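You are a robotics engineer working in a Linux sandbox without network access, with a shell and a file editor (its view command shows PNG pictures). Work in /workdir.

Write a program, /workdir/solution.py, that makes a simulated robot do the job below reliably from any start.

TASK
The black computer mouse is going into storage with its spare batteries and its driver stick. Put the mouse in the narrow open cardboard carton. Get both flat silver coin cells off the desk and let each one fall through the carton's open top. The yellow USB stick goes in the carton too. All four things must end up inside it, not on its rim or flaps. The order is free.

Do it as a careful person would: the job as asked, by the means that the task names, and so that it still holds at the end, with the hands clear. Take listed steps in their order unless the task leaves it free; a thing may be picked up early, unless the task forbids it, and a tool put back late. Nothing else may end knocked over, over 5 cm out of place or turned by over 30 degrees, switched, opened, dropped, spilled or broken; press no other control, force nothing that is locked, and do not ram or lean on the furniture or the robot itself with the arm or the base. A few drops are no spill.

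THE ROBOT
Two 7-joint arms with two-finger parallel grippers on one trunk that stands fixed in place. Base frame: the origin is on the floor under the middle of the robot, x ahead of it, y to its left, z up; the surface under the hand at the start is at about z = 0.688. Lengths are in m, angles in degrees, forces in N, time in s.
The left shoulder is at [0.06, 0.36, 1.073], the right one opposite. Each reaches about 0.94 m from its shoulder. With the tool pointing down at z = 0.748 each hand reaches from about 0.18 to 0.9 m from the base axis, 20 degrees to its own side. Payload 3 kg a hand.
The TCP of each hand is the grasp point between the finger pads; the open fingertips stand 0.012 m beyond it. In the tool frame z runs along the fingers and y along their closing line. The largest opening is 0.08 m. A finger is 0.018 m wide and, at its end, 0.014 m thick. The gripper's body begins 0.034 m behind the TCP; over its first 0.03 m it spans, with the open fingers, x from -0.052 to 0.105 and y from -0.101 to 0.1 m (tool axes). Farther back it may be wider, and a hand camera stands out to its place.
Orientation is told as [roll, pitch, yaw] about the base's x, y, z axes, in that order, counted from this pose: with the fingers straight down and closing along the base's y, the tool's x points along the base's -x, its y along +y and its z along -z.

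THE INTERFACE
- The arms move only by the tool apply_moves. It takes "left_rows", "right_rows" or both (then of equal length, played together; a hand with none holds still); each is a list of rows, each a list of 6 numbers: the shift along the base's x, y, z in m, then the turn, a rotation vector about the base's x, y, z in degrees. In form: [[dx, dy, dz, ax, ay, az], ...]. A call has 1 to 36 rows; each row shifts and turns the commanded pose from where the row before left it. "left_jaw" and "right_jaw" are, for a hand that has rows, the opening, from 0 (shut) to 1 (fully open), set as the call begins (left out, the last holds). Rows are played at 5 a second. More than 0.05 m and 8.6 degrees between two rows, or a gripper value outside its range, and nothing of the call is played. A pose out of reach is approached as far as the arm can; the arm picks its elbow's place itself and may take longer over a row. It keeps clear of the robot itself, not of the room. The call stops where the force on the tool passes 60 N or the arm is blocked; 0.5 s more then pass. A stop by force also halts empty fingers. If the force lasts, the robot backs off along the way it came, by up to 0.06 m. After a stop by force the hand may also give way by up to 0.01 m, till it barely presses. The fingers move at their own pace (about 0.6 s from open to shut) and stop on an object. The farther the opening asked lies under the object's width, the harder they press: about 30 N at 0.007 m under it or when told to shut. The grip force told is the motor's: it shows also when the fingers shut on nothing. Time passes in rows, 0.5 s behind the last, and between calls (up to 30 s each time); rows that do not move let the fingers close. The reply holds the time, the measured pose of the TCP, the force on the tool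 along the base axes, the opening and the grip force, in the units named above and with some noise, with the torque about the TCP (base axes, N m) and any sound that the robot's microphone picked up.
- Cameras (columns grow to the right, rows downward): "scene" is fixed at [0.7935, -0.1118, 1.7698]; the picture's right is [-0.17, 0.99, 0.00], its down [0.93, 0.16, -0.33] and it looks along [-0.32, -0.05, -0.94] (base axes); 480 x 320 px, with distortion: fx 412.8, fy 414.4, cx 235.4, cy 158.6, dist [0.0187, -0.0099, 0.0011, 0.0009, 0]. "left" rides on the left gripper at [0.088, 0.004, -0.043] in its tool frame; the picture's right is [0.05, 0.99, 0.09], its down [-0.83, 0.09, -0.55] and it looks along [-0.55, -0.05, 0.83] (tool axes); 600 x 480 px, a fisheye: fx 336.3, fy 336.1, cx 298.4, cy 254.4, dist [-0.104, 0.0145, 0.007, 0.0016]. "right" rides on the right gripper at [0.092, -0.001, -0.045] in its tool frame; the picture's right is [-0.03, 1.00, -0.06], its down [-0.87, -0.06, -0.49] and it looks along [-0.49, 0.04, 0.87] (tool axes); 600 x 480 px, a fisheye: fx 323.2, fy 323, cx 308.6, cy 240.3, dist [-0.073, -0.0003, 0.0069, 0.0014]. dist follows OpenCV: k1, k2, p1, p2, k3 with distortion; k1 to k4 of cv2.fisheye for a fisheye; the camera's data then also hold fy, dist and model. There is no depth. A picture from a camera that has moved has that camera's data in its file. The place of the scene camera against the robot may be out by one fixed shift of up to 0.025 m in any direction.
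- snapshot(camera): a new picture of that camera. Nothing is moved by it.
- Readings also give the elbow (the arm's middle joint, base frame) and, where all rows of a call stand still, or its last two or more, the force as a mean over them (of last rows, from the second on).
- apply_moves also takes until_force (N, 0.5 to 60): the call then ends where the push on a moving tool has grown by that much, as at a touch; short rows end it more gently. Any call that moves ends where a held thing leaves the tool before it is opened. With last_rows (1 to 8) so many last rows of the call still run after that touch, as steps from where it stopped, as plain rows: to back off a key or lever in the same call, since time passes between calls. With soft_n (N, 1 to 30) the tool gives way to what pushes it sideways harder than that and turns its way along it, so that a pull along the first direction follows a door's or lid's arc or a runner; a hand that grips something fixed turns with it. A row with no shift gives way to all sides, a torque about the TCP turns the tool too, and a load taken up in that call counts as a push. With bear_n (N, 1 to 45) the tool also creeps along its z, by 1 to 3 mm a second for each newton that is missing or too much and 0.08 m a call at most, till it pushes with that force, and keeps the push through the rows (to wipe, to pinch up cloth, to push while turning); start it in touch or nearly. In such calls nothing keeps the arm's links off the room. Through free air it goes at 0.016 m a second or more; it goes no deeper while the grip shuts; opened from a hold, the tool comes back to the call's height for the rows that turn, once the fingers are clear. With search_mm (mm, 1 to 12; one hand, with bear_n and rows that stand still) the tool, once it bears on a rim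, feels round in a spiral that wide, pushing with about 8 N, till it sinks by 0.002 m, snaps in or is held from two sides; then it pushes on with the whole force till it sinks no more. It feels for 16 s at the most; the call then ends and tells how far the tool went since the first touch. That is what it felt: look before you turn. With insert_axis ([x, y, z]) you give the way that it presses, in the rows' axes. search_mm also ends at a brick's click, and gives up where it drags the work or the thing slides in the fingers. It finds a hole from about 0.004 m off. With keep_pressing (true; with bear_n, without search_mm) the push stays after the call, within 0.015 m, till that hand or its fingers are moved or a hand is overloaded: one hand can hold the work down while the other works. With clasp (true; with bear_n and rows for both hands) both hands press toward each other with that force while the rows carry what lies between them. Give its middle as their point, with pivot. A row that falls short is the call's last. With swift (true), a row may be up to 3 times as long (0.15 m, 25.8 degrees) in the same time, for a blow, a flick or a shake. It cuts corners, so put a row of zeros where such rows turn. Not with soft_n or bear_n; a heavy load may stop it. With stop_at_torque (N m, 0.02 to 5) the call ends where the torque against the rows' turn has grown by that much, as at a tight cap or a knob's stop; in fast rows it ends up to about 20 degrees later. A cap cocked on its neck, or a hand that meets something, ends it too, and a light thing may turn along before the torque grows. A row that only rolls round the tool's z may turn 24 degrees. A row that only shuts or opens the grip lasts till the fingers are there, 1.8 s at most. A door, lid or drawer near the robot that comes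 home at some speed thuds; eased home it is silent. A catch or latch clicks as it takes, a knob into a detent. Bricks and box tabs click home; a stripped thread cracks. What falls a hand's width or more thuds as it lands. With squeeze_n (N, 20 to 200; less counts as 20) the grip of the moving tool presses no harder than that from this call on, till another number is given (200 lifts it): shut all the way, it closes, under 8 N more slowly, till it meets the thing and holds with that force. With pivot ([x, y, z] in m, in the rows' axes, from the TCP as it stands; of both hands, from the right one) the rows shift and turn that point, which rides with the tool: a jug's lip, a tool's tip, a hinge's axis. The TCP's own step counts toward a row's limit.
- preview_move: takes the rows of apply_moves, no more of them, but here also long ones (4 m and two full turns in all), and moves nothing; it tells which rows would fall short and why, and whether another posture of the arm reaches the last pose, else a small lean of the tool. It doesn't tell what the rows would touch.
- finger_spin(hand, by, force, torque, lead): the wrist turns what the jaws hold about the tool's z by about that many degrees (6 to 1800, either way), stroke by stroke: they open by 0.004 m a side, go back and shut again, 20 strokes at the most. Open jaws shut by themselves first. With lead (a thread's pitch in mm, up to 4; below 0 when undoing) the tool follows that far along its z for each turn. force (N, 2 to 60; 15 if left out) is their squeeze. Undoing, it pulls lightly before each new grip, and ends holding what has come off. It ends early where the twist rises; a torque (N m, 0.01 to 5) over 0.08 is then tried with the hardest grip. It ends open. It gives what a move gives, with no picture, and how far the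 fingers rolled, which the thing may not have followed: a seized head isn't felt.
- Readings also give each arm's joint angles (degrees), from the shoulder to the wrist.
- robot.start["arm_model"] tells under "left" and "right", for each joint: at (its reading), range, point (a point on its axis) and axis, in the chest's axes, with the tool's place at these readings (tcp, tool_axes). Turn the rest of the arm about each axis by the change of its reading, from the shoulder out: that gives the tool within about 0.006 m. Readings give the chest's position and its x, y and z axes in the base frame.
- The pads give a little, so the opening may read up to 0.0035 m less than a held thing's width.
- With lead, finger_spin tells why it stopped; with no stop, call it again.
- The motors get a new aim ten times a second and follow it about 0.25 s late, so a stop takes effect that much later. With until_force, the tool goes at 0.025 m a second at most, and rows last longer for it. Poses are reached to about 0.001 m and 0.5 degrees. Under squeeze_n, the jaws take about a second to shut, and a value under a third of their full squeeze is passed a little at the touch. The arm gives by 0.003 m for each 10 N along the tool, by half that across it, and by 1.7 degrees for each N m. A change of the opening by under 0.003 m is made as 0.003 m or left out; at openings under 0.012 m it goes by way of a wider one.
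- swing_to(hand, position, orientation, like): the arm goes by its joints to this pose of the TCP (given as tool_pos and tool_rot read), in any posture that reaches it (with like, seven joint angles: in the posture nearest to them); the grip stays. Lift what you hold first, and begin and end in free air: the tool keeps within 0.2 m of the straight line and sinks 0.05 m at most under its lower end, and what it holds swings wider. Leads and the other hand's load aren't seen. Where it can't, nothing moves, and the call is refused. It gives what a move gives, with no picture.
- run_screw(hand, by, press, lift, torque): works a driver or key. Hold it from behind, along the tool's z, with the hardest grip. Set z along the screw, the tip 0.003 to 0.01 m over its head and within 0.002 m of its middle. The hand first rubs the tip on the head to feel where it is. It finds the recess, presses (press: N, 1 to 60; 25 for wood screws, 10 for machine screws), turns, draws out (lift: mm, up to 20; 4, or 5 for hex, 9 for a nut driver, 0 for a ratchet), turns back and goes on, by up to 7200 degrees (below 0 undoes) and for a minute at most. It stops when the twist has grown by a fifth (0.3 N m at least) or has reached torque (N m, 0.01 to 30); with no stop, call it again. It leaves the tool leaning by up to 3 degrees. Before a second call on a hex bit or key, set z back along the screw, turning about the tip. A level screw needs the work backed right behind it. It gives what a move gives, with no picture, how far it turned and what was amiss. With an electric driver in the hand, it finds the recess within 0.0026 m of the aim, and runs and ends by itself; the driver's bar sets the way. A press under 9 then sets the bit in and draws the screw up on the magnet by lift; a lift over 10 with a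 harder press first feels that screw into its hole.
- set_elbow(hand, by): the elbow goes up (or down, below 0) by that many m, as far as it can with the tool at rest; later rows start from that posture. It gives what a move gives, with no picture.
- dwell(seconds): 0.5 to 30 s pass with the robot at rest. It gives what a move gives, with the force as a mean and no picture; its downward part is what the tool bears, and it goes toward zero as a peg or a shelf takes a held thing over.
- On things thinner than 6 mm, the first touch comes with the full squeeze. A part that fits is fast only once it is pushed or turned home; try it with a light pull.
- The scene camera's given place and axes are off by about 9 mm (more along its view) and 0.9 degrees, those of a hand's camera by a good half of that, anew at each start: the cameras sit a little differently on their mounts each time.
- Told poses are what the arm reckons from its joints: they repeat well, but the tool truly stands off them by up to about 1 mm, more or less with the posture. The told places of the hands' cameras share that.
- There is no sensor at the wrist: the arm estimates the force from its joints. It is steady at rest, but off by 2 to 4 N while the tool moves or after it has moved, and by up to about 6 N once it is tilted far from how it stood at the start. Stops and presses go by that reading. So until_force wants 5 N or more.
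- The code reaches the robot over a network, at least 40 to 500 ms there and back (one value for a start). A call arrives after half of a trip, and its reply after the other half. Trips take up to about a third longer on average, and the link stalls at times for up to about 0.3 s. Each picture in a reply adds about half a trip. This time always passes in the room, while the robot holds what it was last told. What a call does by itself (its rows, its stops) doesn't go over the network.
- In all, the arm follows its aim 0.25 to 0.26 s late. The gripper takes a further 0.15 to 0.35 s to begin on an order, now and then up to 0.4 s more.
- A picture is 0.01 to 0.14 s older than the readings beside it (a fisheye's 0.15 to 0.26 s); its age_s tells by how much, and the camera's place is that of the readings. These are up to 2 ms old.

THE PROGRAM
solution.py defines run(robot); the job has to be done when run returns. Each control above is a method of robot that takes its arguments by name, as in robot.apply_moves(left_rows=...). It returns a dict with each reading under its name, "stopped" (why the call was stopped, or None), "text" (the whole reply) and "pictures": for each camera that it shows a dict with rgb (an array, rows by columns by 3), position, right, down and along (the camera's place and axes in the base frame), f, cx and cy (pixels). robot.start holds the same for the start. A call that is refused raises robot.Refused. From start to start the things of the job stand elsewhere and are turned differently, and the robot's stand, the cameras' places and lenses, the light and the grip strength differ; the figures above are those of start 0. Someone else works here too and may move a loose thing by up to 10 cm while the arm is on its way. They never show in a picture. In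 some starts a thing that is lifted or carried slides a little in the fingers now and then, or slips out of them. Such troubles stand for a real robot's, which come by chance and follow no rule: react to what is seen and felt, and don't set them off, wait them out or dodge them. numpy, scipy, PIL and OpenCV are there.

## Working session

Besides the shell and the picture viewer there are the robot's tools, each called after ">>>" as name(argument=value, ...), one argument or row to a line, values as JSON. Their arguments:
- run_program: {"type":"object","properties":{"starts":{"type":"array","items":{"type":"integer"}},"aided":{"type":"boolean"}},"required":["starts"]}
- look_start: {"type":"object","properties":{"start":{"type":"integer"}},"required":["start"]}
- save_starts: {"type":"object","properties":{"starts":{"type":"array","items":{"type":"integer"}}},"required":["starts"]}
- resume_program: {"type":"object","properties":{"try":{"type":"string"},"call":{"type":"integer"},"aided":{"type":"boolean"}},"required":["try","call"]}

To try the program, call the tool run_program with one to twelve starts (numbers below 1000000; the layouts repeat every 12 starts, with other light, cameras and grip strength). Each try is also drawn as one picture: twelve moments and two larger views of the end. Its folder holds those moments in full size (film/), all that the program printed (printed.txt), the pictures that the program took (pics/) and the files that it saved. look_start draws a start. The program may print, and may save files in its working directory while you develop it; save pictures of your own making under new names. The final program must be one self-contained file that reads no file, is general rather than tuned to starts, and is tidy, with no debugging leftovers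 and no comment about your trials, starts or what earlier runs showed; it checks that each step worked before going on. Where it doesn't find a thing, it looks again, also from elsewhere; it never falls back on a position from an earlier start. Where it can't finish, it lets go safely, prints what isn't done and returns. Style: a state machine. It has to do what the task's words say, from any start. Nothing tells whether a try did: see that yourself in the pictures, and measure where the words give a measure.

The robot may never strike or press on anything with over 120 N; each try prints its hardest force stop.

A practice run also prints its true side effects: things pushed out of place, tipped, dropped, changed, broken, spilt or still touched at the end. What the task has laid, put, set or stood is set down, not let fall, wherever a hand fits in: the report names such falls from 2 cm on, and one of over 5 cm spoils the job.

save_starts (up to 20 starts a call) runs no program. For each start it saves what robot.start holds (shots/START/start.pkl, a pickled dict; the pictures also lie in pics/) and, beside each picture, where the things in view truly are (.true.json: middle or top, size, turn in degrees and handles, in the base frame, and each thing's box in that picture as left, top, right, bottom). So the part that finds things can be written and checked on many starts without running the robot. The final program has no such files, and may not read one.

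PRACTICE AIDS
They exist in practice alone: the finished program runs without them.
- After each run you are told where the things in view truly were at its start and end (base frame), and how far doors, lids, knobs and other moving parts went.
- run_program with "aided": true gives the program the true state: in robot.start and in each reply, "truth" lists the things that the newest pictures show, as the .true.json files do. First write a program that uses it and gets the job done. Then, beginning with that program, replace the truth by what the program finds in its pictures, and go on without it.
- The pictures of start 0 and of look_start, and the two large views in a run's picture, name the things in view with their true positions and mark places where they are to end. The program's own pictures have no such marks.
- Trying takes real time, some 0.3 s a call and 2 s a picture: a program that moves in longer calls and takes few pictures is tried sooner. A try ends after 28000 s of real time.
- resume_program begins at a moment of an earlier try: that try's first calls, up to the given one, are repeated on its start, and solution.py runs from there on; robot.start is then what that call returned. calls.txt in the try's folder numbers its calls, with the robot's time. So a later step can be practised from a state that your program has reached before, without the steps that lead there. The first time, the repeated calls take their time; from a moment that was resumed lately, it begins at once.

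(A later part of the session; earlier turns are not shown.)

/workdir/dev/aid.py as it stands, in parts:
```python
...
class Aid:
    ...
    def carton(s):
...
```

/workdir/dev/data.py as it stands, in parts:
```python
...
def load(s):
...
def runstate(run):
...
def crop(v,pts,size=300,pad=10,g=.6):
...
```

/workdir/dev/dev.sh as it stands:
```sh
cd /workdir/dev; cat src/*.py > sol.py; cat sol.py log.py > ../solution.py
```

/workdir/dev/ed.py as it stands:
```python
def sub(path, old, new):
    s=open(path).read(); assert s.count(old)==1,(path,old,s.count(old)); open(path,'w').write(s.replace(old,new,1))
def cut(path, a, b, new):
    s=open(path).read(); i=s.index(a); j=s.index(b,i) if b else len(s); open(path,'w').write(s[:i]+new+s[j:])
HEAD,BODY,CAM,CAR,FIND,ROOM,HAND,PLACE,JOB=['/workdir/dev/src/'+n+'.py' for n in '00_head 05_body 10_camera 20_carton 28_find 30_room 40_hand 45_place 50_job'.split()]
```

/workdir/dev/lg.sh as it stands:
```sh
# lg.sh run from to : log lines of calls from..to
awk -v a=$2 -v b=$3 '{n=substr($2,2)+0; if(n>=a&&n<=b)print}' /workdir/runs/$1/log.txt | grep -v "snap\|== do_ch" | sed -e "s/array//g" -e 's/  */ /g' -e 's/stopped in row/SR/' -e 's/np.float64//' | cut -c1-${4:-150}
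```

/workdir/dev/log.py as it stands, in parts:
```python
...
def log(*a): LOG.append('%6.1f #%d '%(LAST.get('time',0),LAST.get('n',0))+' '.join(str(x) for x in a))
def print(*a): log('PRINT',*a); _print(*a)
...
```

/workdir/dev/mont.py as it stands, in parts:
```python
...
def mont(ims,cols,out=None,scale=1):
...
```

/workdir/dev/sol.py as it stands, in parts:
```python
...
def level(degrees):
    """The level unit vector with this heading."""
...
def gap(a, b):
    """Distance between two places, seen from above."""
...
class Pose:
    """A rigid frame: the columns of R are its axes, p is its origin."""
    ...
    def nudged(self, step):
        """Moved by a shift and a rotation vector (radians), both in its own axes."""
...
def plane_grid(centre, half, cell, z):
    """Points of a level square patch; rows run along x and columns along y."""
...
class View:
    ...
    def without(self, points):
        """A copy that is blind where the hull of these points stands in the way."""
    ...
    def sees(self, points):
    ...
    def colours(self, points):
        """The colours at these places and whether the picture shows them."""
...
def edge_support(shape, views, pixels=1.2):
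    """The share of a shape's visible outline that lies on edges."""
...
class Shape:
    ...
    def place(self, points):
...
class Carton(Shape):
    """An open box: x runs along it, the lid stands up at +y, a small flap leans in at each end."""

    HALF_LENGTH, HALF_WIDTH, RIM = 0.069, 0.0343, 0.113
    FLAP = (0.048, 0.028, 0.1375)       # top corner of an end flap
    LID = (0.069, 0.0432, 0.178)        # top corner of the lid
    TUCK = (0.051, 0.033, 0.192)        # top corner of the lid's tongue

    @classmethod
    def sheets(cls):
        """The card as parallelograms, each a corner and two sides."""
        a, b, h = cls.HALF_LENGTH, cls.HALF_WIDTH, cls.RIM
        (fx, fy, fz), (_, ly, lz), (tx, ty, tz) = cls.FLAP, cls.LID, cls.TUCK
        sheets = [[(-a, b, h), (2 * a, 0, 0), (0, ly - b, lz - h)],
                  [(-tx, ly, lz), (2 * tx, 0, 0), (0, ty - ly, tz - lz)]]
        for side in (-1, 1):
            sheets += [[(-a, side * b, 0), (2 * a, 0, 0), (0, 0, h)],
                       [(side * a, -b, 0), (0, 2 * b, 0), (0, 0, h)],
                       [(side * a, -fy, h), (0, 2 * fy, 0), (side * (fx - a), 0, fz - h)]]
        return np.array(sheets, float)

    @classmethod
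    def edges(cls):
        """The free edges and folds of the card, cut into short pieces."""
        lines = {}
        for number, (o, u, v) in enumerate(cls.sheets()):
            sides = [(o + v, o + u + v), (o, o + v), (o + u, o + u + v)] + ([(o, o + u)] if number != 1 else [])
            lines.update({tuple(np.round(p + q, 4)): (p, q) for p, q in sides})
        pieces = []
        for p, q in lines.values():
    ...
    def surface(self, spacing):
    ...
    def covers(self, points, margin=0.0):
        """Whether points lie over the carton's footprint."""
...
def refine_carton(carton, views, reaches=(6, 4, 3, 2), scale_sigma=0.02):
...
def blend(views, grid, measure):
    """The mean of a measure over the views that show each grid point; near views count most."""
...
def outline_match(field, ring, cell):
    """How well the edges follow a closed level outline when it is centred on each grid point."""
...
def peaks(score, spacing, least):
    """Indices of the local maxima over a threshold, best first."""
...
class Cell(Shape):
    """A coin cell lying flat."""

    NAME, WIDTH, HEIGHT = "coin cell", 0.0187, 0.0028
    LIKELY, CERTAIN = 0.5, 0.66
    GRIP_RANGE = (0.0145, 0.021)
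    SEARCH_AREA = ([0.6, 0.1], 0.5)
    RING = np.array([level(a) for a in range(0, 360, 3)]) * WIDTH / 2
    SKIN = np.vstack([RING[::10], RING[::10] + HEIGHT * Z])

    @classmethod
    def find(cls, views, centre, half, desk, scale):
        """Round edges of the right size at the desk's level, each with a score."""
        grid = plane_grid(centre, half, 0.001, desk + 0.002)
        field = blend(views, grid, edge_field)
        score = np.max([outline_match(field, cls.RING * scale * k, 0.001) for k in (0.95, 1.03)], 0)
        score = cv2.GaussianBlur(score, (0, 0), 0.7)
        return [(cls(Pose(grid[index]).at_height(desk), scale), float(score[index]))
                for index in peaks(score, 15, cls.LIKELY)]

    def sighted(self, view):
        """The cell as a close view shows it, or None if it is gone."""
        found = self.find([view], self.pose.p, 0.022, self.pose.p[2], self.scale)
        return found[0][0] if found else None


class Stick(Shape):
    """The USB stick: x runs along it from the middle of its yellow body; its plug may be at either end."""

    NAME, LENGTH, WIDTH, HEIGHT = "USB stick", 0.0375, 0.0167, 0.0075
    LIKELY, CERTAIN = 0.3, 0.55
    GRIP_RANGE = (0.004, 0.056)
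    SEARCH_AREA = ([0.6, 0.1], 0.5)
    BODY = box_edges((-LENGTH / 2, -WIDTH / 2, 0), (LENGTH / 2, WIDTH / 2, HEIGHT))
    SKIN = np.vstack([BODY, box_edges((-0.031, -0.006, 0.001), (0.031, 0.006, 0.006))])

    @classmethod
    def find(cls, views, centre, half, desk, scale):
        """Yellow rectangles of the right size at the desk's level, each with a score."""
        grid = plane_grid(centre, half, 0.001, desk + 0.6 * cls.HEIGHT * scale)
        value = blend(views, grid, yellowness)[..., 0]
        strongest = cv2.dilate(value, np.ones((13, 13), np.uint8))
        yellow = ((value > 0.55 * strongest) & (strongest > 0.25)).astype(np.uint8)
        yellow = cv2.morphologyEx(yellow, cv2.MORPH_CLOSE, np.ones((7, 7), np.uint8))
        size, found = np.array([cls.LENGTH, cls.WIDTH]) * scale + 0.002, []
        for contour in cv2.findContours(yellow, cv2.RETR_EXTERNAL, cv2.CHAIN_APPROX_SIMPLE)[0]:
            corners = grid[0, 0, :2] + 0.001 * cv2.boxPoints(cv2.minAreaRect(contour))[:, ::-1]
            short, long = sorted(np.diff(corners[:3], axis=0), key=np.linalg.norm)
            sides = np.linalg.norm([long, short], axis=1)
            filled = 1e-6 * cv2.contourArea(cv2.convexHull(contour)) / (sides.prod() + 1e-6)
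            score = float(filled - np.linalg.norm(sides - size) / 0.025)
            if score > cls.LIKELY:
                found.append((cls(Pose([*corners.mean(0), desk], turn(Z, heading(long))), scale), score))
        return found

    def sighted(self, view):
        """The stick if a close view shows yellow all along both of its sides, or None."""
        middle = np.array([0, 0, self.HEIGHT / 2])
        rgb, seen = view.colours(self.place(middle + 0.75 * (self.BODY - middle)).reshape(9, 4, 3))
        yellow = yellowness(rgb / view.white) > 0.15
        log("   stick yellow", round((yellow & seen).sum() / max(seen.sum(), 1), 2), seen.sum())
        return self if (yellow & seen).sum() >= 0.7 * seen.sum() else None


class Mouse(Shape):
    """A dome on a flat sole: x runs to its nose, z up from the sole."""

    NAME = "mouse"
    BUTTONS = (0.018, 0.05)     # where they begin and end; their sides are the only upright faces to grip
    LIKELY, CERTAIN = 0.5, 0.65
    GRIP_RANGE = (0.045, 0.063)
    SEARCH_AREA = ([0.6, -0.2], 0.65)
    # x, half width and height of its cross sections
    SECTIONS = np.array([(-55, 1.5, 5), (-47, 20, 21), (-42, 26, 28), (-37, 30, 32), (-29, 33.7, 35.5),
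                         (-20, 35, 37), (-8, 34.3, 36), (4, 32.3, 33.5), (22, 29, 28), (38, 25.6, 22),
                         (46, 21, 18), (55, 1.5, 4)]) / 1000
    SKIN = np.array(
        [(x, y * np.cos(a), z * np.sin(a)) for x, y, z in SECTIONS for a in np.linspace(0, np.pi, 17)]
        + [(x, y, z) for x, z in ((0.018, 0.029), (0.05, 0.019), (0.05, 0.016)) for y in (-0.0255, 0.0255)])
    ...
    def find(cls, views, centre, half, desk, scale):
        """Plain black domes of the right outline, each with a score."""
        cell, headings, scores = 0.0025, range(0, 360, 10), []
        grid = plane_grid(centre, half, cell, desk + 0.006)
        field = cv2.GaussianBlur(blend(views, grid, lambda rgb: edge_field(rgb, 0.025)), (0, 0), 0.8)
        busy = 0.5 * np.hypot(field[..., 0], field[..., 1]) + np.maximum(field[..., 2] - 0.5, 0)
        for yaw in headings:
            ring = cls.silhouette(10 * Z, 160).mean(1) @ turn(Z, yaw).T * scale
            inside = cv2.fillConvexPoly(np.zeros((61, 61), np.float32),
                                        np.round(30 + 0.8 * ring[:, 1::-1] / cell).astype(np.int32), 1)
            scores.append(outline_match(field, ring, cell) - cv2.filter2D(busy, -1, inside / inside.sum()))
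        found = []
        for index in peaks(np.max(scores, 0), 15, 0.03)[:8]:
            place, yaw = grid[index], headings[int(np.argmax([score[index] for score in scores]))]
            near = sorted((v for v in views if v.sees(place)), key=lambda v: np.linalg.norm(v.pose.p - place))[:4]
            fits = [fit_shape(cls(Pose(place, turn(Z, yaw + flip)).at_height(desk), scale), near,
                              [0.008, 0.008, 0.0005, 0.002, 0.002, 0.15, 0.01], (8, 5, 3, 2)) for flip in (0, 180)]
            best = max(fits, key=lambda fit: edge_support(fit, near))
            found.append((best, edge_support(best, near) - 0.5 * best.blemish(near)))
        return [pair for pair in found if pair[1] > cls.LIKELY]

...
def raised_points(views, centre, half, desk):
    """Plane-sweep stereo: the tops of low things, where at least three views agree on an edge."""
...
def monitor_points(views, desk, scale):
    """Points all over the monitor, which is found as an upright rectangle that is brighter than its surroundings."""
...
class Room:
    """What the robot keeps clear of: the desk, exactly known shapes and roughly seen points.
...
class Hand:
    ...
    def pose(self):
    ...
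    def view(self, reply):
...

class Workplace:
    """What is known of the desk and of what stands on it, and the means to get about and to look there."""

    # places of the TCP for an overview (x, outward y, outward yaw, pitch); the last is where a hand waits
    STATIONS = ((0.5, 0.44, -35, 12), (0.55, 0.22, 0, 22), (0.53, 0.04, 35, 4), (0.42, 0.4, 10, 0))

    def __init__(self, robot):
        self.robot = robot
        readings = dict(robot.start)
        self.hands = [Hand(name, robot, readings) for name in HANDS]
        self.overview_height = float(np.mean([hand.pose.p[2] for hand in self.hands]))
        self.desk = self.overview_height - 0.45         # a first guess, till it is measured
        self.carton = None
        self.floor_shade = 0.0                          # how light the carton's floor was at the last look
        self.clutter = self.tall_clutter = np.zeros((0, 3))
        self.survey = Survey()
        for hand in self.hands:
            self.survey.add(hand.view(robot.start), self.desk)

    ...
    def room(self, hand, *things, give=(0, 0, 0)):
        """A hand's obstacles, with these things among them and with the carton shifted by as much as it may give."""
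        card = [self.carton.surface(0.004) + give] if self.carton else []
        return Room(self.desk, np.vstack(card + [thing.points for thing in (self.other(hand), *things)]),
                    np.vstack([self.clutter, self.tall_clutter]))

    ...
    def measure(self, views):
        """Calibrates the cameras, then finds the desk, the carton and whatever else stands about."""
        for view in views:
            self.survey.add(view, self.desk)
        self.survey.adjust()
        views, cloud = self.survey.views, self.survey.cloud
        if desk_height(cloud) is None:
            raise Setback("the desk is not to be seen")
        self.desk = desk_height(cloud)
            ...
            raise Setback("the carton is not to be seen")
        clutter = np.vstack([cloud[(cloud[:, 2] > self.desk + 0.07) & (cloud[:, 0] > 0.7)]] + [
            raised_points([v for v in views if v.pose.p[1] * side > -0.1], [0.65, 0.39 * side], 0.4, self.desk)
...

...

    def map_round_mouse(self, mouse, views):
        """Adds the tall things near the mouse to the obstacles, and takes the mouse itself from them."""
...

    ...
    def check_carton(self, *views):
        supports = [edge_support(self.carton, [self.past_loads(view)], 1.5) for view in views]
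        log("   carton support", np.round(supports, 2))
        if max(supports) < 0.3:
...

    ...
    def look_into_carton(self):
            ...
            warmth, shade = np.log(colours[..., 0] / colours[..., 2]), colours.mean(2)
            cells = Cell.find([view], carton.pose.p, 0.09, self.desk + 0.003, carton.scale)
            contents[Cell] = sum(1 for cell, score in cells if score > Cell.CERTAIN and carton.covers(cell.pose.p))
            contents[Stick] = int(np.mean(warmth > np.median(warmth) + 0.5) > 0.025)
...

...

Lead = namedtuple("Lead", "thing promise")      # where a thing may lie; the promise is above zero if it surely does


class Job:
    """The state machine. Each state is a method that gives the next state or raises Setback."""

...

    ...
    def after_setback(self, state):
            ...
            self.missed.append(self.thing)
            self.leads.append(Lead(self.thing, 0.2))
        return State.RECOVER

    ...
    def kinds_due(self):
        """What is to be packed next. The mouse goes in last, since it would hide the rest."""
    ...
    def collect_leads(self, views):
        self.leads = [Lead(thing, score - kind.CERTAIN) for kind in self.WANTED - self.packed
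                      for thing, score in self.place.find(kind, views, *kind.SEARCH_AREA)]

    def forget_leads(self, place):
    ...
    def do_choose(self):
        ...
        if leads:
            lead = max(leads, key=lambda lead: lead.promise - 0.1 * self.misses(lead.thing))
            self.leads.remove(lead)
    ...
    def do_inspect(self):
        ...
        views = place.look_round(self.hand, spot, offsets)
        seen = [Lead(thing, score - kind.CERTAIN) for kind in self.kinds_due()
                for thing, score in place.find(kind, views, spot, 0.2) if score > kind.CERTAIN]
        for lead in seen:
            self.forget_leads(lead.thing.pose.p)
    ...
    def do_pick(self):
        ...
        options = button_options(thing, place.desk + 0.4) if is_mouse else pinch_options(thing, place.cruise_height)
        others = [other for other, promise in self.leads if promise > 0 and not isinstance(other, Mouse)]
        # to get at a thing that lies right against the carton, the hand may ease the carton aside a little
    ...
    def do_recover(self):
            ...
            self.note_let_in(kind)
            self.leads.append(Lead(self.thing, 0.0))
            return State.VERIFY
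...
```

```bash
cd /workdir && cat > dev/moved.py <<'EOF'
import pickle,sys,numpy as np
for run in sys.argv[1:]:
    sh=pickle.load(open(f'/workdir/runs/{run}/shots.pkl','rb')); last={}
    for i,(h,p,r,T) in enumerate(sh):
        for t in T or []:
            n=t['name']
            if 'centre' not in t or ('key' in n and 'space' not in n) or 'mouse' in n or 'cell' in n or 'usb' in n or 'recharg' in n: continue
            if n in last and np.abs(np.subtract(t['centre'],last[n][1])).max()>.003: print(run,n,last[n],'->',r['n'],t['centre'])
            if n not in last and 'monitor' in n: print(run,'monitor first',r['n'],t['centre'],t['axis'])
            last[n]=(r['n'],t['centre'])
EOF
python3 dev/moved.py 017_start7 017_start11 015_start7 010_start7; sh dev/lg.sh 017_start7 208 245 130 | grep " l \|find"
```

```text
017_start7 monitor first 189 [0.937, -0.521, 1.039] [0.04, 1.0, 0.01]
017_start7 open game pad carton (304, [0.868, -0.008, 0.883]) -> 313 [0.869, -0.001, 0.883]
017_start11 monitor first 169 [0.928, -0.539, 1.029] [-0.03, 1.0, 0.0]
015_start7 monitor first 1408 [0.936, -0.54, 1.036] [-0.12, 0.99, 0.0]
015_start7 open game pad carton (1455, [0.868, -0.008, 0.883]) -> 1458 [0.852, -0.02, 0.884]
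015_start7 open game pad carton (1458, [0.852, -0.02, 0.884]) -> 1467 [0.849, -0.014, 0.883]
010_start7 monitor first 265 [0.936, -0.54, 1.036] [-0.12, 0.99, 0.0]
010_start7 open game pad carton (316, [0.867, -0.008, 0.883]) -> 319 [0.868, -0.003, 0.884]
010_start7 open game pad carton (319, [0.868, -0.003, 0.884]) -> 326 [0.87, -0.02, 0.883]
 370.4 #219 swing l [0.5464, 0.3353, 1.2062] [3, -4, -38] w 0.0282 F [-1.3, 0.4, 0.5] 
 372.1 #220 swing l [0.6498, 0.2511, 1.1666] [10, -1, -85] w 0.0282 F [0.4, 1.1, -1.0] 
 374.0 #221 swing l [0.7524, 0.167, 1.1274] [11, 10, -132] w 0.0282 F [0.6, 0.7, -0.2] 
 376.1 #222 swing l [0.8554, 0.0831, 1.0887] [0, 20, -180] w 0.0282 F [0.0, -0.2, -0.6] 
 380.0 #225 swing l [0.752, 0.0338, 1.0824] [0, 20, -120] w 0.0282 F [0.5, -0.3, -0.5] 
 383.3 #228 swing l [0.7539, 0.0154, 1.0836] [10, 4, -67] w 0.0282 F [-0.2, 0.0, -0.7] 
 385.2 #229 swing l [0.7566, -0.0018, 1.0826] [0, -5, -15] w 0.0282 F [1.5, 0.7, -0.5] 
 387.2 #230 swing l [0.7591, -0.0192, 1.083] [-10, 4, 37] w 0.0282 F [-0.5, -0.1, -0.3] 
 389.3 #231 swing l [0.7616, -0.0362, 1.0825] [0, 20, 90] w 0.0282 F [-0.3, 0.0, 0.3] 
 392.6 #234 swing l [0.7691, -0.0358, 1.0835] [-16, 10, 39] w 0.0282 F [-0.8, -0.8, -0.2] 
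 394.6 #235 swing l [0.7765, -0.0366, 1.0853] [-16, -9, -9] w 0.0282 F [0.7, 0.2, 0.7] 
 396.5 #236 swing l [0.7841, -0.037, 1.088] [0, -17, -60] w 0.0282 F [-0.8, -1.0, -0.2] 
 398.5 #237 swing l [0.7912, -0.0372, 1.0901] [16, -8, -111] w 0.0282 F [-0.8, 0.0, 0.5] 
 400.4 #238 swing l [0.7988, -0.0377, 1.0905] [16, 9, -159] w 0.0282 F [0.8, -0.4, 0.0] 
 402.3 #239 swing l [0.8055, -0.0379, 1.0936] [0, 20, 150] w 0.0282 F [0.1, -1.5, -0.3] 
 403.4 #241 > find ('coin cell', [([0.91, -0.272], 0, 0.58)]) 2.2s
 403.4 #241 > find ('mouse', [([0.5974, -0.6517], 6, 0.84), ([0.648, -0.8224], -72, 0.58), ([0.785, 0.2719], -43, 0.54), ([0.4442,
 403.4 #241 > find ('coin cell', []) 0.0s
 412.1 #242 swing l [0.6769, 0.1081, 1.144] [16, 9, -151] w 0.0282 F [0.6, -1.5, -0.3] 
 414.0 #243 swing l [0.5479, 0.2542, 1.195] [14, -8, -96] w 0.0282 F [1.1, -1.5, -0.8] 
 415.6 #244 swing l [0.4195, 0.4, 1.2441] [0, -15, -37] w 0.0282 F [0.3, -0.7, -0.9] 
```

```bash
cd /workdir && sh dev/lg.sh 017_start7 179 192 130 | grep " l \| r \|find\|do_"; grep "#28 " runs/017_start7/log.txt | cut -c1-220
```

```text
 317.5 #179 == do_inspect
 319.9 #180 swing l [0.6794, 0.1406, 1.11] [16, 9, -151] w 0.0282 F [-0.6, -1.4, -0.8] 
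 321.9 #181 swing l [0.5499, 0.271, 1.1772] [15, -8, -96] w 0.0282 F [-0.6, 0.2, -0.4] 
 323.6 #182 swing l [0.4202, 0.4001, 1.2441] [0, -15, -37] w 0.0282 F [1.3, 0.3, -2.1] 
 325.6 #183 swing r [0.6111, -0.3275, 1.1463] [-8, 2, 62] w 0.08 F [-0.4, -0.7, 0.2] 
 328.0 #184 swing r [0.8007, -0.2555, 1.0508] [-1, 20, 90] w 0.08 F [-8.7, -1.5, 4.5] 
 331.8 #187 swing r [0.8607, -0.3197, 1.0463] [0, 21, 150] w 0.08 F [-9.2, 2.0, -4.8] 
 332.9 #189 > find ('coin cell', [([0.768, -0.474], 0, 0.58), ([0.789, -0.472], 0, 0.57), ([0.743, -0.476], 0, 0.54), ([0.811, -0.
 332.9 #189 == do_search
 335.4 #190 swing r [0.6405, -0.36, 1.1456] [-15, 2, 92] w 0.08 F [-0.6, 0.4, -0.6] 
 337.3 #191 swing r [0.4195, -0.4007, 1.2448] [0, -15, 35] w 0.08 F [-0.7, 0.4, 0.4] 
 339.0 #192 swing l [0.5232, 0.4589, 1.2447] [0, 12, -35] w 0.0282 F [-1.3, 0.3, 0.0] 
```

```bash
cd /workdir && cat > dev/t.py <<'EOF'
from data import *
ims=[];R={'T':[],'F':[]}
for run in ['017_start1','015_start3','017_start2','017_start7','017_start11','017_start5','017_start10','010_start0']:
    st,V=runstate(run); d=st['desk']; c=st['carton']; s=c.scale
    tree=cKDTree(np.vstack([st['clutter'],monitor_points(V[:10],d,s)])[:,:2])
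    sets=[(V[:10],[.6,.1],.5)]
    ok=[v.hand=='left' and abs(v.pose.p[2]-(c.top+.12))<.05 and not c.covers(v.pose.p) for v in V]
    prs=[i for i in range(10,len(V)-1) if ok[i] and ok[i+1]][:12]
    sets+=[(V[i:i+2],(V[i].tool.p+V[i+1].tool.p)/2,.2) for i in prs]
    line=[]
    for vs,ctr,half in sets:
        tr=[t['centre'] for v in vs for n,t in v.T.items() if 'cell' in n]
        for th,sc in Cell.find([v.without(c.points) for v in vs],ctr,half,d,s):
            if c.covers(th.pose.p): continue
            true=any(gap(th.pose.p,p)<.008 for p in tr); dist=tree.query(th.pose.p[:2])[0]
            if true: R['T'].append((sc,dist,half))
            elif dist>.02:
                R['F'].append((sc,dist,half)); line.append((np.round(th.pose.p[:2],2).tolist(),round(sc,2)))
                v=min((v for v in vs if v.sees(th.pose.p)),key=lambda v:np.linalg.norm(v.pose.p-th.pose.p),default=vs[0]); ims.append(crop(v,th.points,120,20))
    print(run,len(sets),line[:12])
print('true',sorted(np.round(R['T'],2).tolist())[:12],np.min(R['T'],0))
mont(ims[:48],12,'a.png')
EOF
cd dev && python3 t.py
```

```text
017_start1 5 [([0.78, -0.28], 0.55)]
015_start3 4 []
017_start2 13 [([0.93, 0.03], 0.56), ([0.72, -0.3], 0.52), ([0.64, -0.37], 0.84), ([0.66, -0.29], 0.54), ([0.73, -0.26], 0.53), ([0.64, -0.42], 0.51), ([0.69, -0.4], 0.51), ([0.64, -0.37], 0.77), ([0.73, -0.26], 0.53), ([0.66, -0.29], 0.52), ([0.64, -0.42], 0.52), ([0.64, -0.37], 0.77)]
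017_start7 8 [([0.87, -0.3], 0.56), ([0.53, 0.1], 0.51)]
017_start11 7 []
017_start5 5 [([0.63, -0.0], 0.52), ([0.63, -0.01], 0.65), ([0.63, -0.0], 0.55), ([0.63, -0.01], 0.66), ([0.52, 0.13], 0.52)]
017_start10 4 [([0.84, -0.12], 0.54), ([0.83, -0.12], 0.5), ([0.49, 0.22], 0.52)]
010_start0 4 [([0.78, -0.24], 0.55), ([0.75, 0.58], 0.53), ([0.73, 0.57], 0.52), ([0.78, -0.24], 0.68)]
true [[0.62, 0.07, 0.5], [0.69, 0.07, 0.2], [0.72, 0.07, 0.2], [0.76, 0.17, 0.5], [0.77, 0.07, 0.2], [0.81, 0.07, 0.2], [0.81, 0.21, 0.5], [0.81, 0.21, 0.5], [0.82, 0.07, 0.2], [0.83, 0.12, 0.5], [0.83, 0.14, 0.5], [0.83, 0.19, 0.5]] [0.6183 0.0491 0.2   ]
```

View /workdir/dev/a.png

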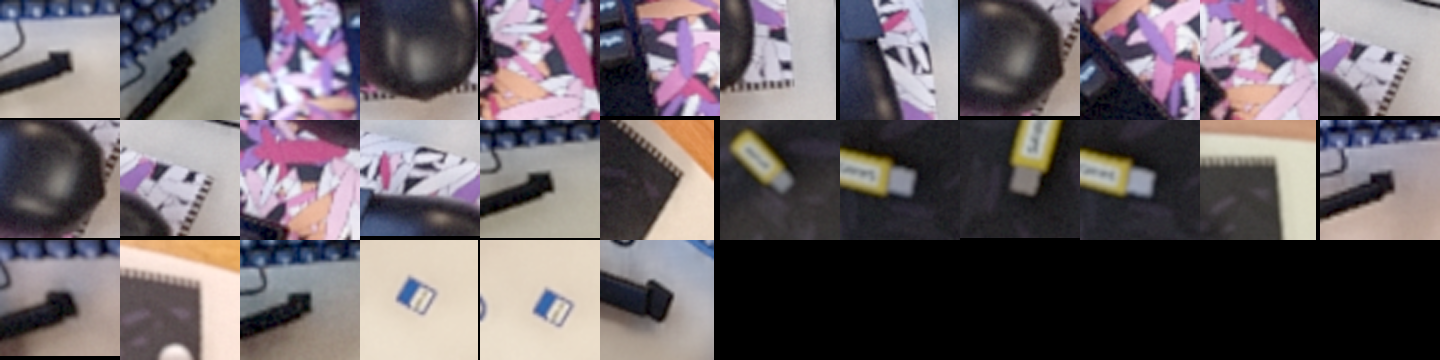

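```bash
cd /workdir && cat > dev/t.py <<'EOF'
from data import *
R={'T':[],'F':[]}
for run in ['017_start1','015_start3','017_start2','017_start7','017_start11','017_start5','017_start10','010_start0','015_start7','015_start11']:
    st,V=runstate(run); d=st['desk']; c=st['carton']; s=c.scale
    tree=cKDTree(st['clutter'][:,:2])
    sets=[(V[:10],[.6,.1],.5)]
    ok=[v.hand=='left' and abs(v.pose.p[2]-(c.top+.12))<.05 and not c.covers(v.pose.p) for v in V]
    prs=[i for i in range(10,len(V)-1) if ok[i] and ok[i+1]][:12]
    sets+=[(V[i:i+2],(V[i].tool.p+V[i+1].tool.p)/2,.2) for i in prs]
    for vs,ctr,half in sets:
        tr=[t['centre'] for v in vs for n,t in v.T.items() if 'cell' in n]; vs=[v.without(c.points) for v in vs]
        for th,sc in Cell.find(vs,ctr,half,d,s):
            if c.covers(th.pose.p): continue
            true=any(gap(th.pose.p,p)<.008 for p in tr); dist=tree.query(th.pose.p[:2])[0]
            if not true and dist<.02: continue
            f=blend(vs,plane_grid(th.pose.p,.03,.001,d+.002),edge_field)
            r=[outline_match(f,Cell.RING*s*k,.001)[30,30] for k in (.55,1.45)]
            R['T' if true else 'F'].append([sc]+r+[f[26:35,26:35,2].mean()])
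T,F=np.array(R['T']),np.array(R['F'])
print(len(T),np.round(np.percentile(T,[0,5,50,95,100],axis=0),2)); print(np.round(F[np.argsort(-F[:,0])][:14],2).tolist()); print(np.round(T[np.argsort(T[:,0])][:8],2).tolist())
EOF
cd dev && python3 t.py
```

```text
105 [[ 0.53 -0.07 -0.1   0.49]
 [ 0.67  0.05 -0.    0.56]
 [ 0.92  0.25  0.13  0.73]
 [ 0.97  0.63  0.28  0.91]
 [ 0.97  0.67  0.48  1.06]]
[[0.84, 0.76, 0.43, 0.67], [0.77, 0.77, 0.24, 0.67], [0.77, 0.73, 0.34, 0.67], [0.68, 0.2, 0.3, 0.26], [0.66, 0.74, -0.01, 0.78], [0.65, 0.76, 0.01, 0.77], [0.57, 0.26, 0.33, 0.22], [0.56, 0.27, 0.36, 0.22], [0.56, 0.2, 0.34, 0.22], [0.55, 0.65, -0.02, 0.7], [0.55, 0.26, 0.35, 0.27], [0.55, 0.26, 0.37, 0.25], [0.54, 0.27, 0.37, 0.24], [0.54, -0.21, 0.22, 0.87]]
[[0.53, 0.05, 0.14, 0.72], [0.56, 0.1, 0.19, 0.49], [0.62, 0.01, 0.22, 0.5], [0.66, 0.25, 0.17, 0.76], [0.66, 0.16, 0.1, 0.78], [0.67, 0.2, 0.06, 0.77], [0.68, 0.19, 0.04, 0.77], [0.68, 0.09, 0.02, 0.79]]
```

```bash
cd /workdir && cat > dev/e.py <<'EOF'
exec(open('/workdir/dev/ed.py').read())
sub(FIND,'''    def find(cls, views, centre, half, desk, scale):
        """Round edges''','''    def find_rims(cls, views, centre, half, desk, scale):
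        """Round edges''')
sub(FIND,'''    def sighted(self, view):
        """The cell as a close view shows it, or None if it is gone."""
        found = self.find([view]''','''    @classmethod
    def find(cls, views, centre, half, desk, scale):
        """Those of the rims that enclose a light and fairly plain face."""
        found = []
        for cell, score in cls.find_rims(views, centre, half, desk, scale):
            face = blend(views, plane_grid(cell.pose.p, 0.012, 0.001, desk + 0.002), edge_field)
            inner_edges = outline_match(face, 0.55 * cls.RING * scale, 0.001)[12, 12]
            if inner_edges < score - 0.12 and face[8:17, 8:17, 2].mean() > 0.36:
                found.append((cell, score))
        return found

    def sighted(self, view):
        """The cell as a close view shows it, or None if it is gone."""
        found = self.find_rims([view]''')
sub(FIND,"LIKELY, CERTAIN = 0.5, 0.66","LIKELY, CERTAIN = 0.5, 0.6")
sub(FIND,">= 0.7 * seen.sum()",">= 0.5 * seen.sum()")
sub(PLACE,"        self.clutter = self.tall_clutter = np.zeros((0, 3))","        self.clutter = self.tall_clutter = self.monitor = np.zeros((0, 3))")
sub(PLACE,"card = [self.carton.surface(0.004) + give] if self.carton else []\n        return Room(self.desk, np.vstack(card + [","fixed = [self.carton.surface(0.004) + give, self.monitor] if self.carton else []\n        return Room(self.desk, np.vstack(fixed + [")
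cut(PLACE,"        clutter = np.vstack([cloud","    def map_round_mouse",'''        clutter = np.vstack([raised_points([view for view in views if view.pose.p[1] * side > -0.1],
                                           [0.65, 0.39 * side], 0.4, self.desk) for side in (1, -1)])
        self.carton, self.clutter = carton, clutter[~carton.covers(clutter, 0.025)]
        self.monitor = monitor_points(views, self.desk, carton.scale)

    def find(self, kind, views, centre, half):
        """Things of a kind that lie on the bare desk outside the carton, each with its score, the best first."""
        views = [view.without(self.carton.points) for view in views]
        found = []
        for thing, score in kind.find(views, centre, half, self.desk, self.carton.scale) if views else []:
            raised = (np.linalg.norm((self.clutter - thing.pose.p)[:, :2], axis=1) < 0.02).sum() > 3
            if not self.carton.covers(thing.pose.p) and (kind is Mouse or not raised):
                found.append((thing, score))
        return sorted(found, key=lambda pair: -pair[1])

''')
sub(JOB,'''        self.leads = [Lead(thing, score - kind.CERTAIN) for kind in self.WANTED - self.packed
                      for thing, score in self.place.find(kind, views, *kind.SEARCH_AREA)]
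''','''        self.leads = [Lead(thing, score - kind.CERTAIN) for kind, count in (self.WANTED - self.packed).items()
                      for thing, score in self.place.find(kind, views, *kind.SEARCH_AREA)[:count + 1]]
''')
sub(JOB,"for thing, score in place.find(kind, views, spot, 0.2) if","for thing, score in place.find(kind, views, spot, 0.2)[:2] if")
EOF
python3 dev/e.py; sh dev/dev.sh; grep -h "find ('mouse'" runs/017*/log.txt runs/015*/log.txt | sed -e 's/.*#//' -e "s/> find ('mouse', //" -e 's/[][(),]//g' | awk '{printf "%s:",$1; for(i=2;i+3<=NF;i+=4) printf " (%.2f %.2f) %s",$i,$(i+1),$(i+3); print ""}' | head -34; grep -h "find ('USB" runs/017*/log.txt | sed -e 's/.*#//' -e "s/> find ('USB stick', //" -e 's/[][(),]//g' | awk '{printf "%s:",$1; for(i=2;i+3<=NF;i+=4) printf " %s",$(i+3); printf "; "}'
```

```text
29: (0.48 -0.58) 0.88 (0.74 0.26) 0.68 (0.52 -0.74) 0.64 (0.69 0.01) 0.64
187: (0.48 -0.58) 0.8 (0.52 -0.44) 0.62 (0.48 -0.42) 0.62 (0.64 -0.47) 0.6
28: (0.61 -0.46) 0.85 (0.71 0.07) 0.67 (0.71 0.11) 0.61 (0.52 0.18) 0.6
159: (0.61 -0.46) 0.81 (0.57 -0.31) 0.59 (0.74 -0.33) 0.58 (0.64 -0.34) 0.57
28: (0.58 -0.62) 0.86 (0.84 0.29) 0.65 (0.60 0.08) 0.65 (0.79 0.07) 0.62
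179: (0.58 -0.62) 0.77 (0.57 -0.45) 0.56 (0.74 -0.50) 0.56 (0.61 -0.47) 0.56
29: (0.68 -0.36) 0.83 (0.58 0.23) 0.64 (0.57 0.36) 0.62 (0.74 0.40) 0.56
1039: (0.68 -0.36) 0.83 (0.75 0.41) 0.54 (0.73 -0.52) 0.52 (0.57 0.36) 0.51
1480: (0.68 -0.36) 0.82 (0.75 0.41) 0.58 (0.62 -0.62) 0.58 (0.57 0.36) 0.55
1500: (0.67 -0.36) 0.74 (0.63 -0.19) 0.61 (0.68 -0.20) 0.54 (0.71 -0.22) 0.51
28: (0.67 -0.56) 0.86 (0.72 0.32) 0.65 (0.75 -0.01) 0.62 (0.55 0.09) 0.61
183: (0.67 -0.56) 0.73 (0.79 -0.42) 0.64 (0.62 -0.41) 0.63 (0.72 -0.71) 0.61
29: (0.60 -0.65) 0.87 (0.66 -0.82) 0.63 (0.55 0.05) 0.61 (0.72 0.08) 0.6
241: (0.60 -0.65) 0.84 (0.65 -0.82) 0.58 (0.79 0.27) 0.54 (0.44 -0.80) 0.54
264: (0.60 -0.65) 0.75 (0.57 -0.49) 0.59 (0.62 -0.50) 0.54 (0.64 -0.82) 0.53
28: (0.58 -0.62) 0.86 (0.60 0.09) 0.66 (0.84 0.29) 0.65 (0.63 -0.79) 0.63
515: (0.58 -0.62) 0.79 (0.61 -0.47) 0.57 (0.74 -0.50) 0.52 (0.46 -0.45) 0.51
29: (0.68 -0.36) 0.81 (0.58 0.23) 0.63 (0.57 0.36) 0.62 (0.74 0.40) 0.59
688: (0.68 -0.36) 0.8 (0.64 -0.19) 0.66 (0.75 -0.53) 0.57 (0.71 -0.22) 0.56
29: (0.52 -0.33) 0.86 (0.41 0.37) 0.62 (0.57 -0.49) 0.59 (0.43 0.40) 0.53
228: (0.52 -0.33) 0.88 (0.57 -0.49) 0.62 (0.43 0.26) 0.58 (0.41 0.38) 0.54
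249: (0.52 -0.33) 0.78 (0.48 -0.17) 0.61 (0.55 -0.19) 0.56 (0.51 -0.18) 0.56
324: (0.57 0.42) 0.67 (0.62 0.32) 0.61 (0.61 0.40) 0.61 (0.53 0.41) 0.61
29: (0.60 -0.65) 0.87 (0.56 -0.07) 0.61 (0.58 0.07) 0.61 (0.73 0.08) 0.61
1418: (0.60 -0.65) 0.74 (0.75 -0.52) 0.58 (0.61 -0.50) 0.52
1491: (0.76 -0.08) 0.54 (0.73 0.07) 0.51 (0.77 -0.17) 0.5
1507: (0.55 0.05) 0.59 (0.58 0.07) 0.56 (0.72 0.07) 0.54 (0.56 -0.00) 0.51
1523: (0.55 0.05) 0.58 (0.56 -0.05) 0.56 (0.72 0.08) 0.55 (0.58 0.07) 0.5
1544: (0.76 -0.08) 0.59 (0.59 0.07) 0.54 (0.78 0.27) 0.54 (0.65 0.08) 0.53
1560: (0.72 0.08) 0.55 (0.56 -0.00) 0.54 (0.55 0.05) 0.54 (0.56 -0.05) 0.51
1577: (0.76 -0.08) 0.56 (0.78 -0.21) 0.51
1604: (0.95 0.42) 0.64 (0.77 0.28) 0.61 (0.92 0.41) 0.58 (0.73 0.08) 0.54
1626: (0.63 -0.82) 0.5
1671: (0.78 0.28) 0.59 (0.65 -0.82) 0.59 (0.55 0.05) 0.53 (0.44 -0.80) 0.5
29: 0.72; 38: 0.76; 75: 0.86; 95: 0.85; 28: 0.75; 41: 0.82 0.4; 77: 0.83; 28: 0.7; 36: 0.8 0.51; 51: 0.87; 29: 0.64; 39: 0.87; 74: 0.87; 92: 0.72; 127: 0.87; 140: 0.83; 148: 0.87; 28: 0.67; 37: 0.8; 62: 0.82; 96: 0.84; 131: 0.79; 29: 0.79; 38: 0.87; 74: 0.89; 95: 0.92 0.5; 
```

```bash
cd /workdir && cat > dev/t.py <<'EOF'
from data import *
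ims=[]
for run in ['015_start3','017_start10','017_start7','017_start11','017_start1','017_start5']:
    st,V=runstate(run); d=st['desk']; c=st['carton']; s=c.scale
    L=open(f'/workdir/runs/{run}/log.txt').read().split('\n')
    ns=[int(l.split()[1][1:]) for l in L if ' inside ' in l][-2:]; row=[]
    for n in ns:
        v=[v for v in V if v.r['n']==n][0]
        k=refine_carton(c,[v],(20,12,6,4,3,2),.001)
        floor=k.place(plane_grid((0,0),1,.05,.003)*[.062,.028,1]); sh=(v.colours(floor)[0]/v.white).mean(2)
        row.append(np.round(np.percentile(sh,[10,30,50,70,90]),3).tolist()); ims.append(crop(v,k.points,260,5,.5))
    print(run,row)
mont(ims,6,'a.png')
EOF
cd dev && python3 t.py
```

```text
015_start3 [[0.009, 0.016, 0.023, 0.033, 0.081], [0.004, 0.012, 0.021, 0.048, 0.087]]
017_start10 [[0.034, 0.056, 0.072, 0.099, 0.312], [0.012, 0.023, 0.032, 0.054, 0.257]]
017_start7 [[0.018, 0.033, 0.045, 0.058, 0.178], [0.007, 0.015, 0.022, 0.027, 0.039]]
017_start11 [[0.017, 0.037, 0.053, 0.078, 0.153], [0.002, 0.011, 0.018, 0.028, 0.049]]
017_start1 [[0.033, 0.064, 0.102, 0.199, 0.497], [0.007, 0.014, 0.021, 0.038, 0.057]]
017_start5 [[0.053, 0.083, 0.116, 0.165, 0.359], [0.011, 0.019, 0.022, 0.028, 0.065]]
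```

View /workdir/dev/a.png

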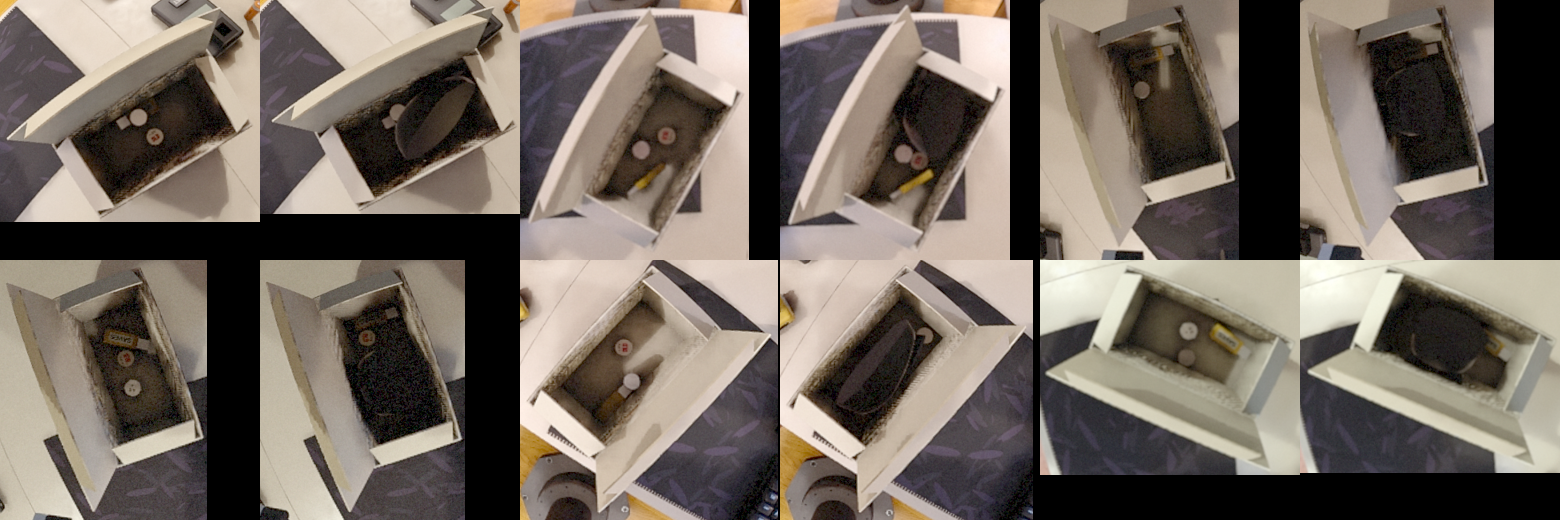

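```bash
cd /workdir && cat > dev/e.py <<'EOF'
exec(open('/workdir/dev/ed.py').read())
sub(FIND,"    LIKELY, CERTAIN = 0.5, 0.6\n","    FROM_AFAR, FROM_CLOSE = 0.5, 0.6        # the least scores that count as a sighting\n")
sub(FIND,"peaks(score, 15, cls.LIKELY)","peaks(score, 15, cls.FROM_AFAR)")
sub(FIND,"    LIKELY, CERTAIN = 0.3, 0.55\n","    FROM_AFAR, FROM_CLOSE = 0.4, 0.58\n")
sub(FIND,'''            if score > cls.LIKELY:
                found.append(''','''            found.append(''')
sub(FIND,"    LIKELY, CERTAIN = 0.5, 0.65\n","    FROM_AFAR, FROM_CLOSE = 0.71, 0.65\n")
sub(FIND,"        return [pair for pair in found if pair[1] > cls.LIKELY]","        return found")
cut(PLACE,"    def find(self","    def map_round_mouse",'''    def find(self, kind, views, centre, half, least):
        """Leads to things of a kind that lie on the bare desk outside the carton, the best first."""
        views = [view.without(self.carton.points) for view in views]
        leads = []
        for thing, score in kind.find(views, centre, half, self.desk, self.carton.scale) if views else []:
            raised = (np.linalg.norm((self.clutter - thing.pose.p)[:, :2], axis=1) < 0.02).sum() > 3
            if score > least and not self.carton.covers(thing.pose.p) and (kind is Mouse or not raised):
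                leads.append(Lead(thing, score))
        return sorted(leads, key=lambda lead: -lead.score)

''')
sub(PLACE,"class Workplace:",'''Lead = namedtuple("Lead", "thing score")


class Workplace:''')
sub(PLACE,"cells = Cell.find([view]","cells = Cell.find_rims([view]")
sub(PLACE,"score > Cell.CERTAIN","score > 0.66")
cut(JOB,'Lead = namedtuple','class Job','')
sub(JOB,'''        self.leads = [Lead(thing, score - kind.CERTAIN) for kind, count in (self.WANTED - self.packed).items()
                      for thing, score in self.place.find(kind, views, *kind.SEARCH_AREA)[:count + 1]]
''','''        self.leads = [lead for kind, count in (self.WANTED - self.packed).items()
                      for lead in self.place.find(kind, views, *kind.SEARCH_AREA, kind.FROM_AFAR)[:count + 1]]
''')
sub(JOB,"lead.promise - 0.1","lead.score - 0.1")
cut(JOB,"        seen = [Lead(","        for lead in seen:",'''        seen = [lead for kind in self.kinds_due()
                for lead in place.find(kind, views, spot, 0.2, kind.FROM_CLOSE)[:self.WANTED[kind]]]
''')
sub(JOB,"[other for other, promise in self.leads if promise > 0 and not isinstance(other, Mouse)]","[other for other, _ in self.leads if not isinstance(other, Mouse)]")
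sub(JOB,"Lead(self.thing, 0.2)","Lead(self.thing, 0.8)")
sub(JOB,"Lead(self.thing, 0.0)","Lead(self.thing, 0.5)")
EOF
python3 dev/e.py; sh dev/dev.sh; grep -n "CERTAIN\|LIKELY\|promise" dev/sol.py; cat > dev/t.py <<'EOF'
from data import *
rng=np.random.default_rng(0); P=[];N=[]
for run in ['015_start3','017_start10','017_start7','017_start11','017_start1','017_start5']:
    st,V=runstate(run); d=st['desk']; c=st['carton']; s=c.scale
    L=open(f'/workdir/runs/{run}/log.txt').read().split('\n')
    ns=[int(l.split()[1][1:]) for l in L if 'carton support' in l and len(l.split('[')[1].strip(' ]').split())==2][:3]
    for n in ns:
        i=[i for i,v in enumerate(V) if v.r['n']==n][0]; vs=V[i-1:i+1]
        P.append([edge_support(c,[v],1.5) for v in vs])
        for k in range(40):
            r=rng.uniform(.012,.1); o=Carton(c.pose.nudged(np.r_[level(rng.uniform(0,360))*r,0,0,0]),s)
            N.append([edge_support(o,[v],1.5) for v in vs]+[r])
P,N=np.array(P),np.array(N)
print(np.round(np.percentile(P,[0,50],axis=0),2)); print(np.round(np.percentile(N,[50,90,97,99,100],axis=0),2)); print(np.round(N[N[:,1]>.5],3).tolist()); print(np.percentile(N[:,:2].mean(1),[90,97,99,100]),P.mean(1).min())
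EOF
cd dev && python3 t.py
```

```text
[[0.46 0.72]
 [0.65 0.77]]
[[0.3  0.36 0.06]
 [0.39 0.5  0.09]
 [0.44 0.56 0.1 ]
 [0.47 0.61 0.1 ]
 [0.53 0.65 0.1 ]]
[[0.446, 0.601, 0.016], [0.215, 0.51, 0.084], [0.183, 0.521, 0.06], [0.442, 0.511, 0.084], [0.298, 0.612, 0.087], [0.25, 0.623, 0.076], [0.259, 0.509, 0.058], [0.291, 0.501, 0.094], [0.255, 0.536, 0.062], [0.296, 0.518, 0.032], [0.266, 0.535, 0.081], [0.28, 0.508, 0.089], [0.261, 0.505, 0.052], [0.324, 0.53, 0.03], [0.29, 0.582, 0.044], [0.246, 0.652, 0.051], [0.251, 0.518, 0.048], [0.238, 0.502, 0.022], [0.324, 0.573, 0.094], [0.24, 0.615, 0.098], [0.485, 0.613, 0.025], [0.268, 0.517, 0.054], [0.311, 0.509, 0.083], [0.284, 0.543, 0.051], [0.342, 0.508, 0.016], [0.245, 0.552, 0.094], [0.342, 0.547, 0.035], [0.321, 0.532, 0.09], [0.326, 0.554, 0.023], [0.325, 0.536, 0.084], [0.268, 0.515, 0.096], [0.265, 0.587, 0.087], [0.271, 0.502, 0.049], [0.251, 0.533, 0.095], [0.393, 0.61, 0.055], [0.328, 0.511, 0.042], [0.341, 0.513, 0.04], [0.252, 0.586, 0.071], [0.235, 0.62, 0.075], [0.323, 0.563, 0.04], [0.29, 0.634, 0.071], [0.349, 0.552, 0.097], [0.273, 0.507, 0.018], [0.275, 0.601, 0.093], [0.287, 0.504, 0.056], [0.275, 0.587, 0.075], [0.406, 0.552, 0.055], [0.307, 0.625, 0.032], [0.384, 0.516, 0.018], [0.447, 0.501, 0.013], [0.3, 0.566, 0.027], [0.378, 0.559, 0.013], [0.292, 0.511, 0.022], [0.298, 0.539, 0.013], [0.35, 0.555, 0.014], [0.45, 0.507, 0.023], [0.426, 0.515, 0.019], [0.337, 0.542, 0.023], [0.358, 0.594, 0.012], [0.296, 0.514, 0.019], [0.518, 0.523, 0.062], [0.319, 0.517, 0.018], [0.329, 0.53, 0.017], [0.492, 0.519, 0.015], [0.441, 0.556, 0.016], [0.461, 0.512, 0.019], [0.402, 0.521, 0.042], [0.401, 0.552, 0.073], [0.444, 0.6, 0.021], [0.368, 0.629, 0.033], [0.448, 0.529, 0.012], [0.318, 0.542, 0.017], [0.448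, 0.607, 0.033], [0.4, 0.557, 0.015], [0.289, 0.505, 0.046], [0.257, 0.502, 0.052], [0.479, 0.538, 0.015], [0.348, 0.514, 0.015], [0.392, 0.505, 0.08]]
[0.4214 0.4669 0.5009 0.549 ] 0.60846174
```

```bash
cd /workdir && cat > dev/t.py <<'EOF'
from data import *
rng=np.random.default_rng(0); P=[];N=[]
def prom(c,vs):
    out=[]
    for v in vs:
        sh=[edge_support(Carton(c.pose@Pose(.012*level(a)),c.scale),[v],1.5) for a in (45,135,225,315)]
        out.append(edge_support(c,[v],1.5)-np.mean(sh))
    return out+[np.mean(out[:2])]
for run in ['015_start3','017_start10','017_start7','017_start11','017_start1','017_start5']:
    st,V=runstate(run); d=st['desk']; c=st['carton']; s=c.scale
    L=open(f'/workdir/runs/{run}/log.txt').read().split('\n')
    ns=[int(l.split()[1][1:]) for l in L if 'carton support' in l and len(l.split('[')[1].strip(' ]').split())==2][:4]
    for n in ns:
        i=[i for i,v in enumerate(V) if v.r['n']==n][0]; vs=V[i-1:i+2]
        P.append(prom(c,vs))
        for k in range(20):
            r=rng.uniform(.012,.1); o=Carton(c.pose.nudged(np.r_[level(rng.uniform(0,360))*r,0,0,0]),s)
            N.append(prom(o,vs))
P,N=np.array(P),np.array(N)
print(np.round(np.percentile(P,[0,10,50],axis=0),2)); print(np.round(np.percentile(N,[50,90,97,99,100],axis=0),2))
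EOF
cd dev && python3 t.py
```

```text
[[0.11 0.22 0.21 0.17]
 [0.2  0.25 0.22 0.23]
 [0.26 0.34 0.34 0.31]]
[[-0.   -0.   -0.   -0.  ]
 [ 0.06  0.07  0.07  0.05]
 [ 0.09  0.12  0.11  0.08]
 [ 0.12  0.15  0.15  0.11]
 [ 0.15  0.28  0.28  0.16]]
```

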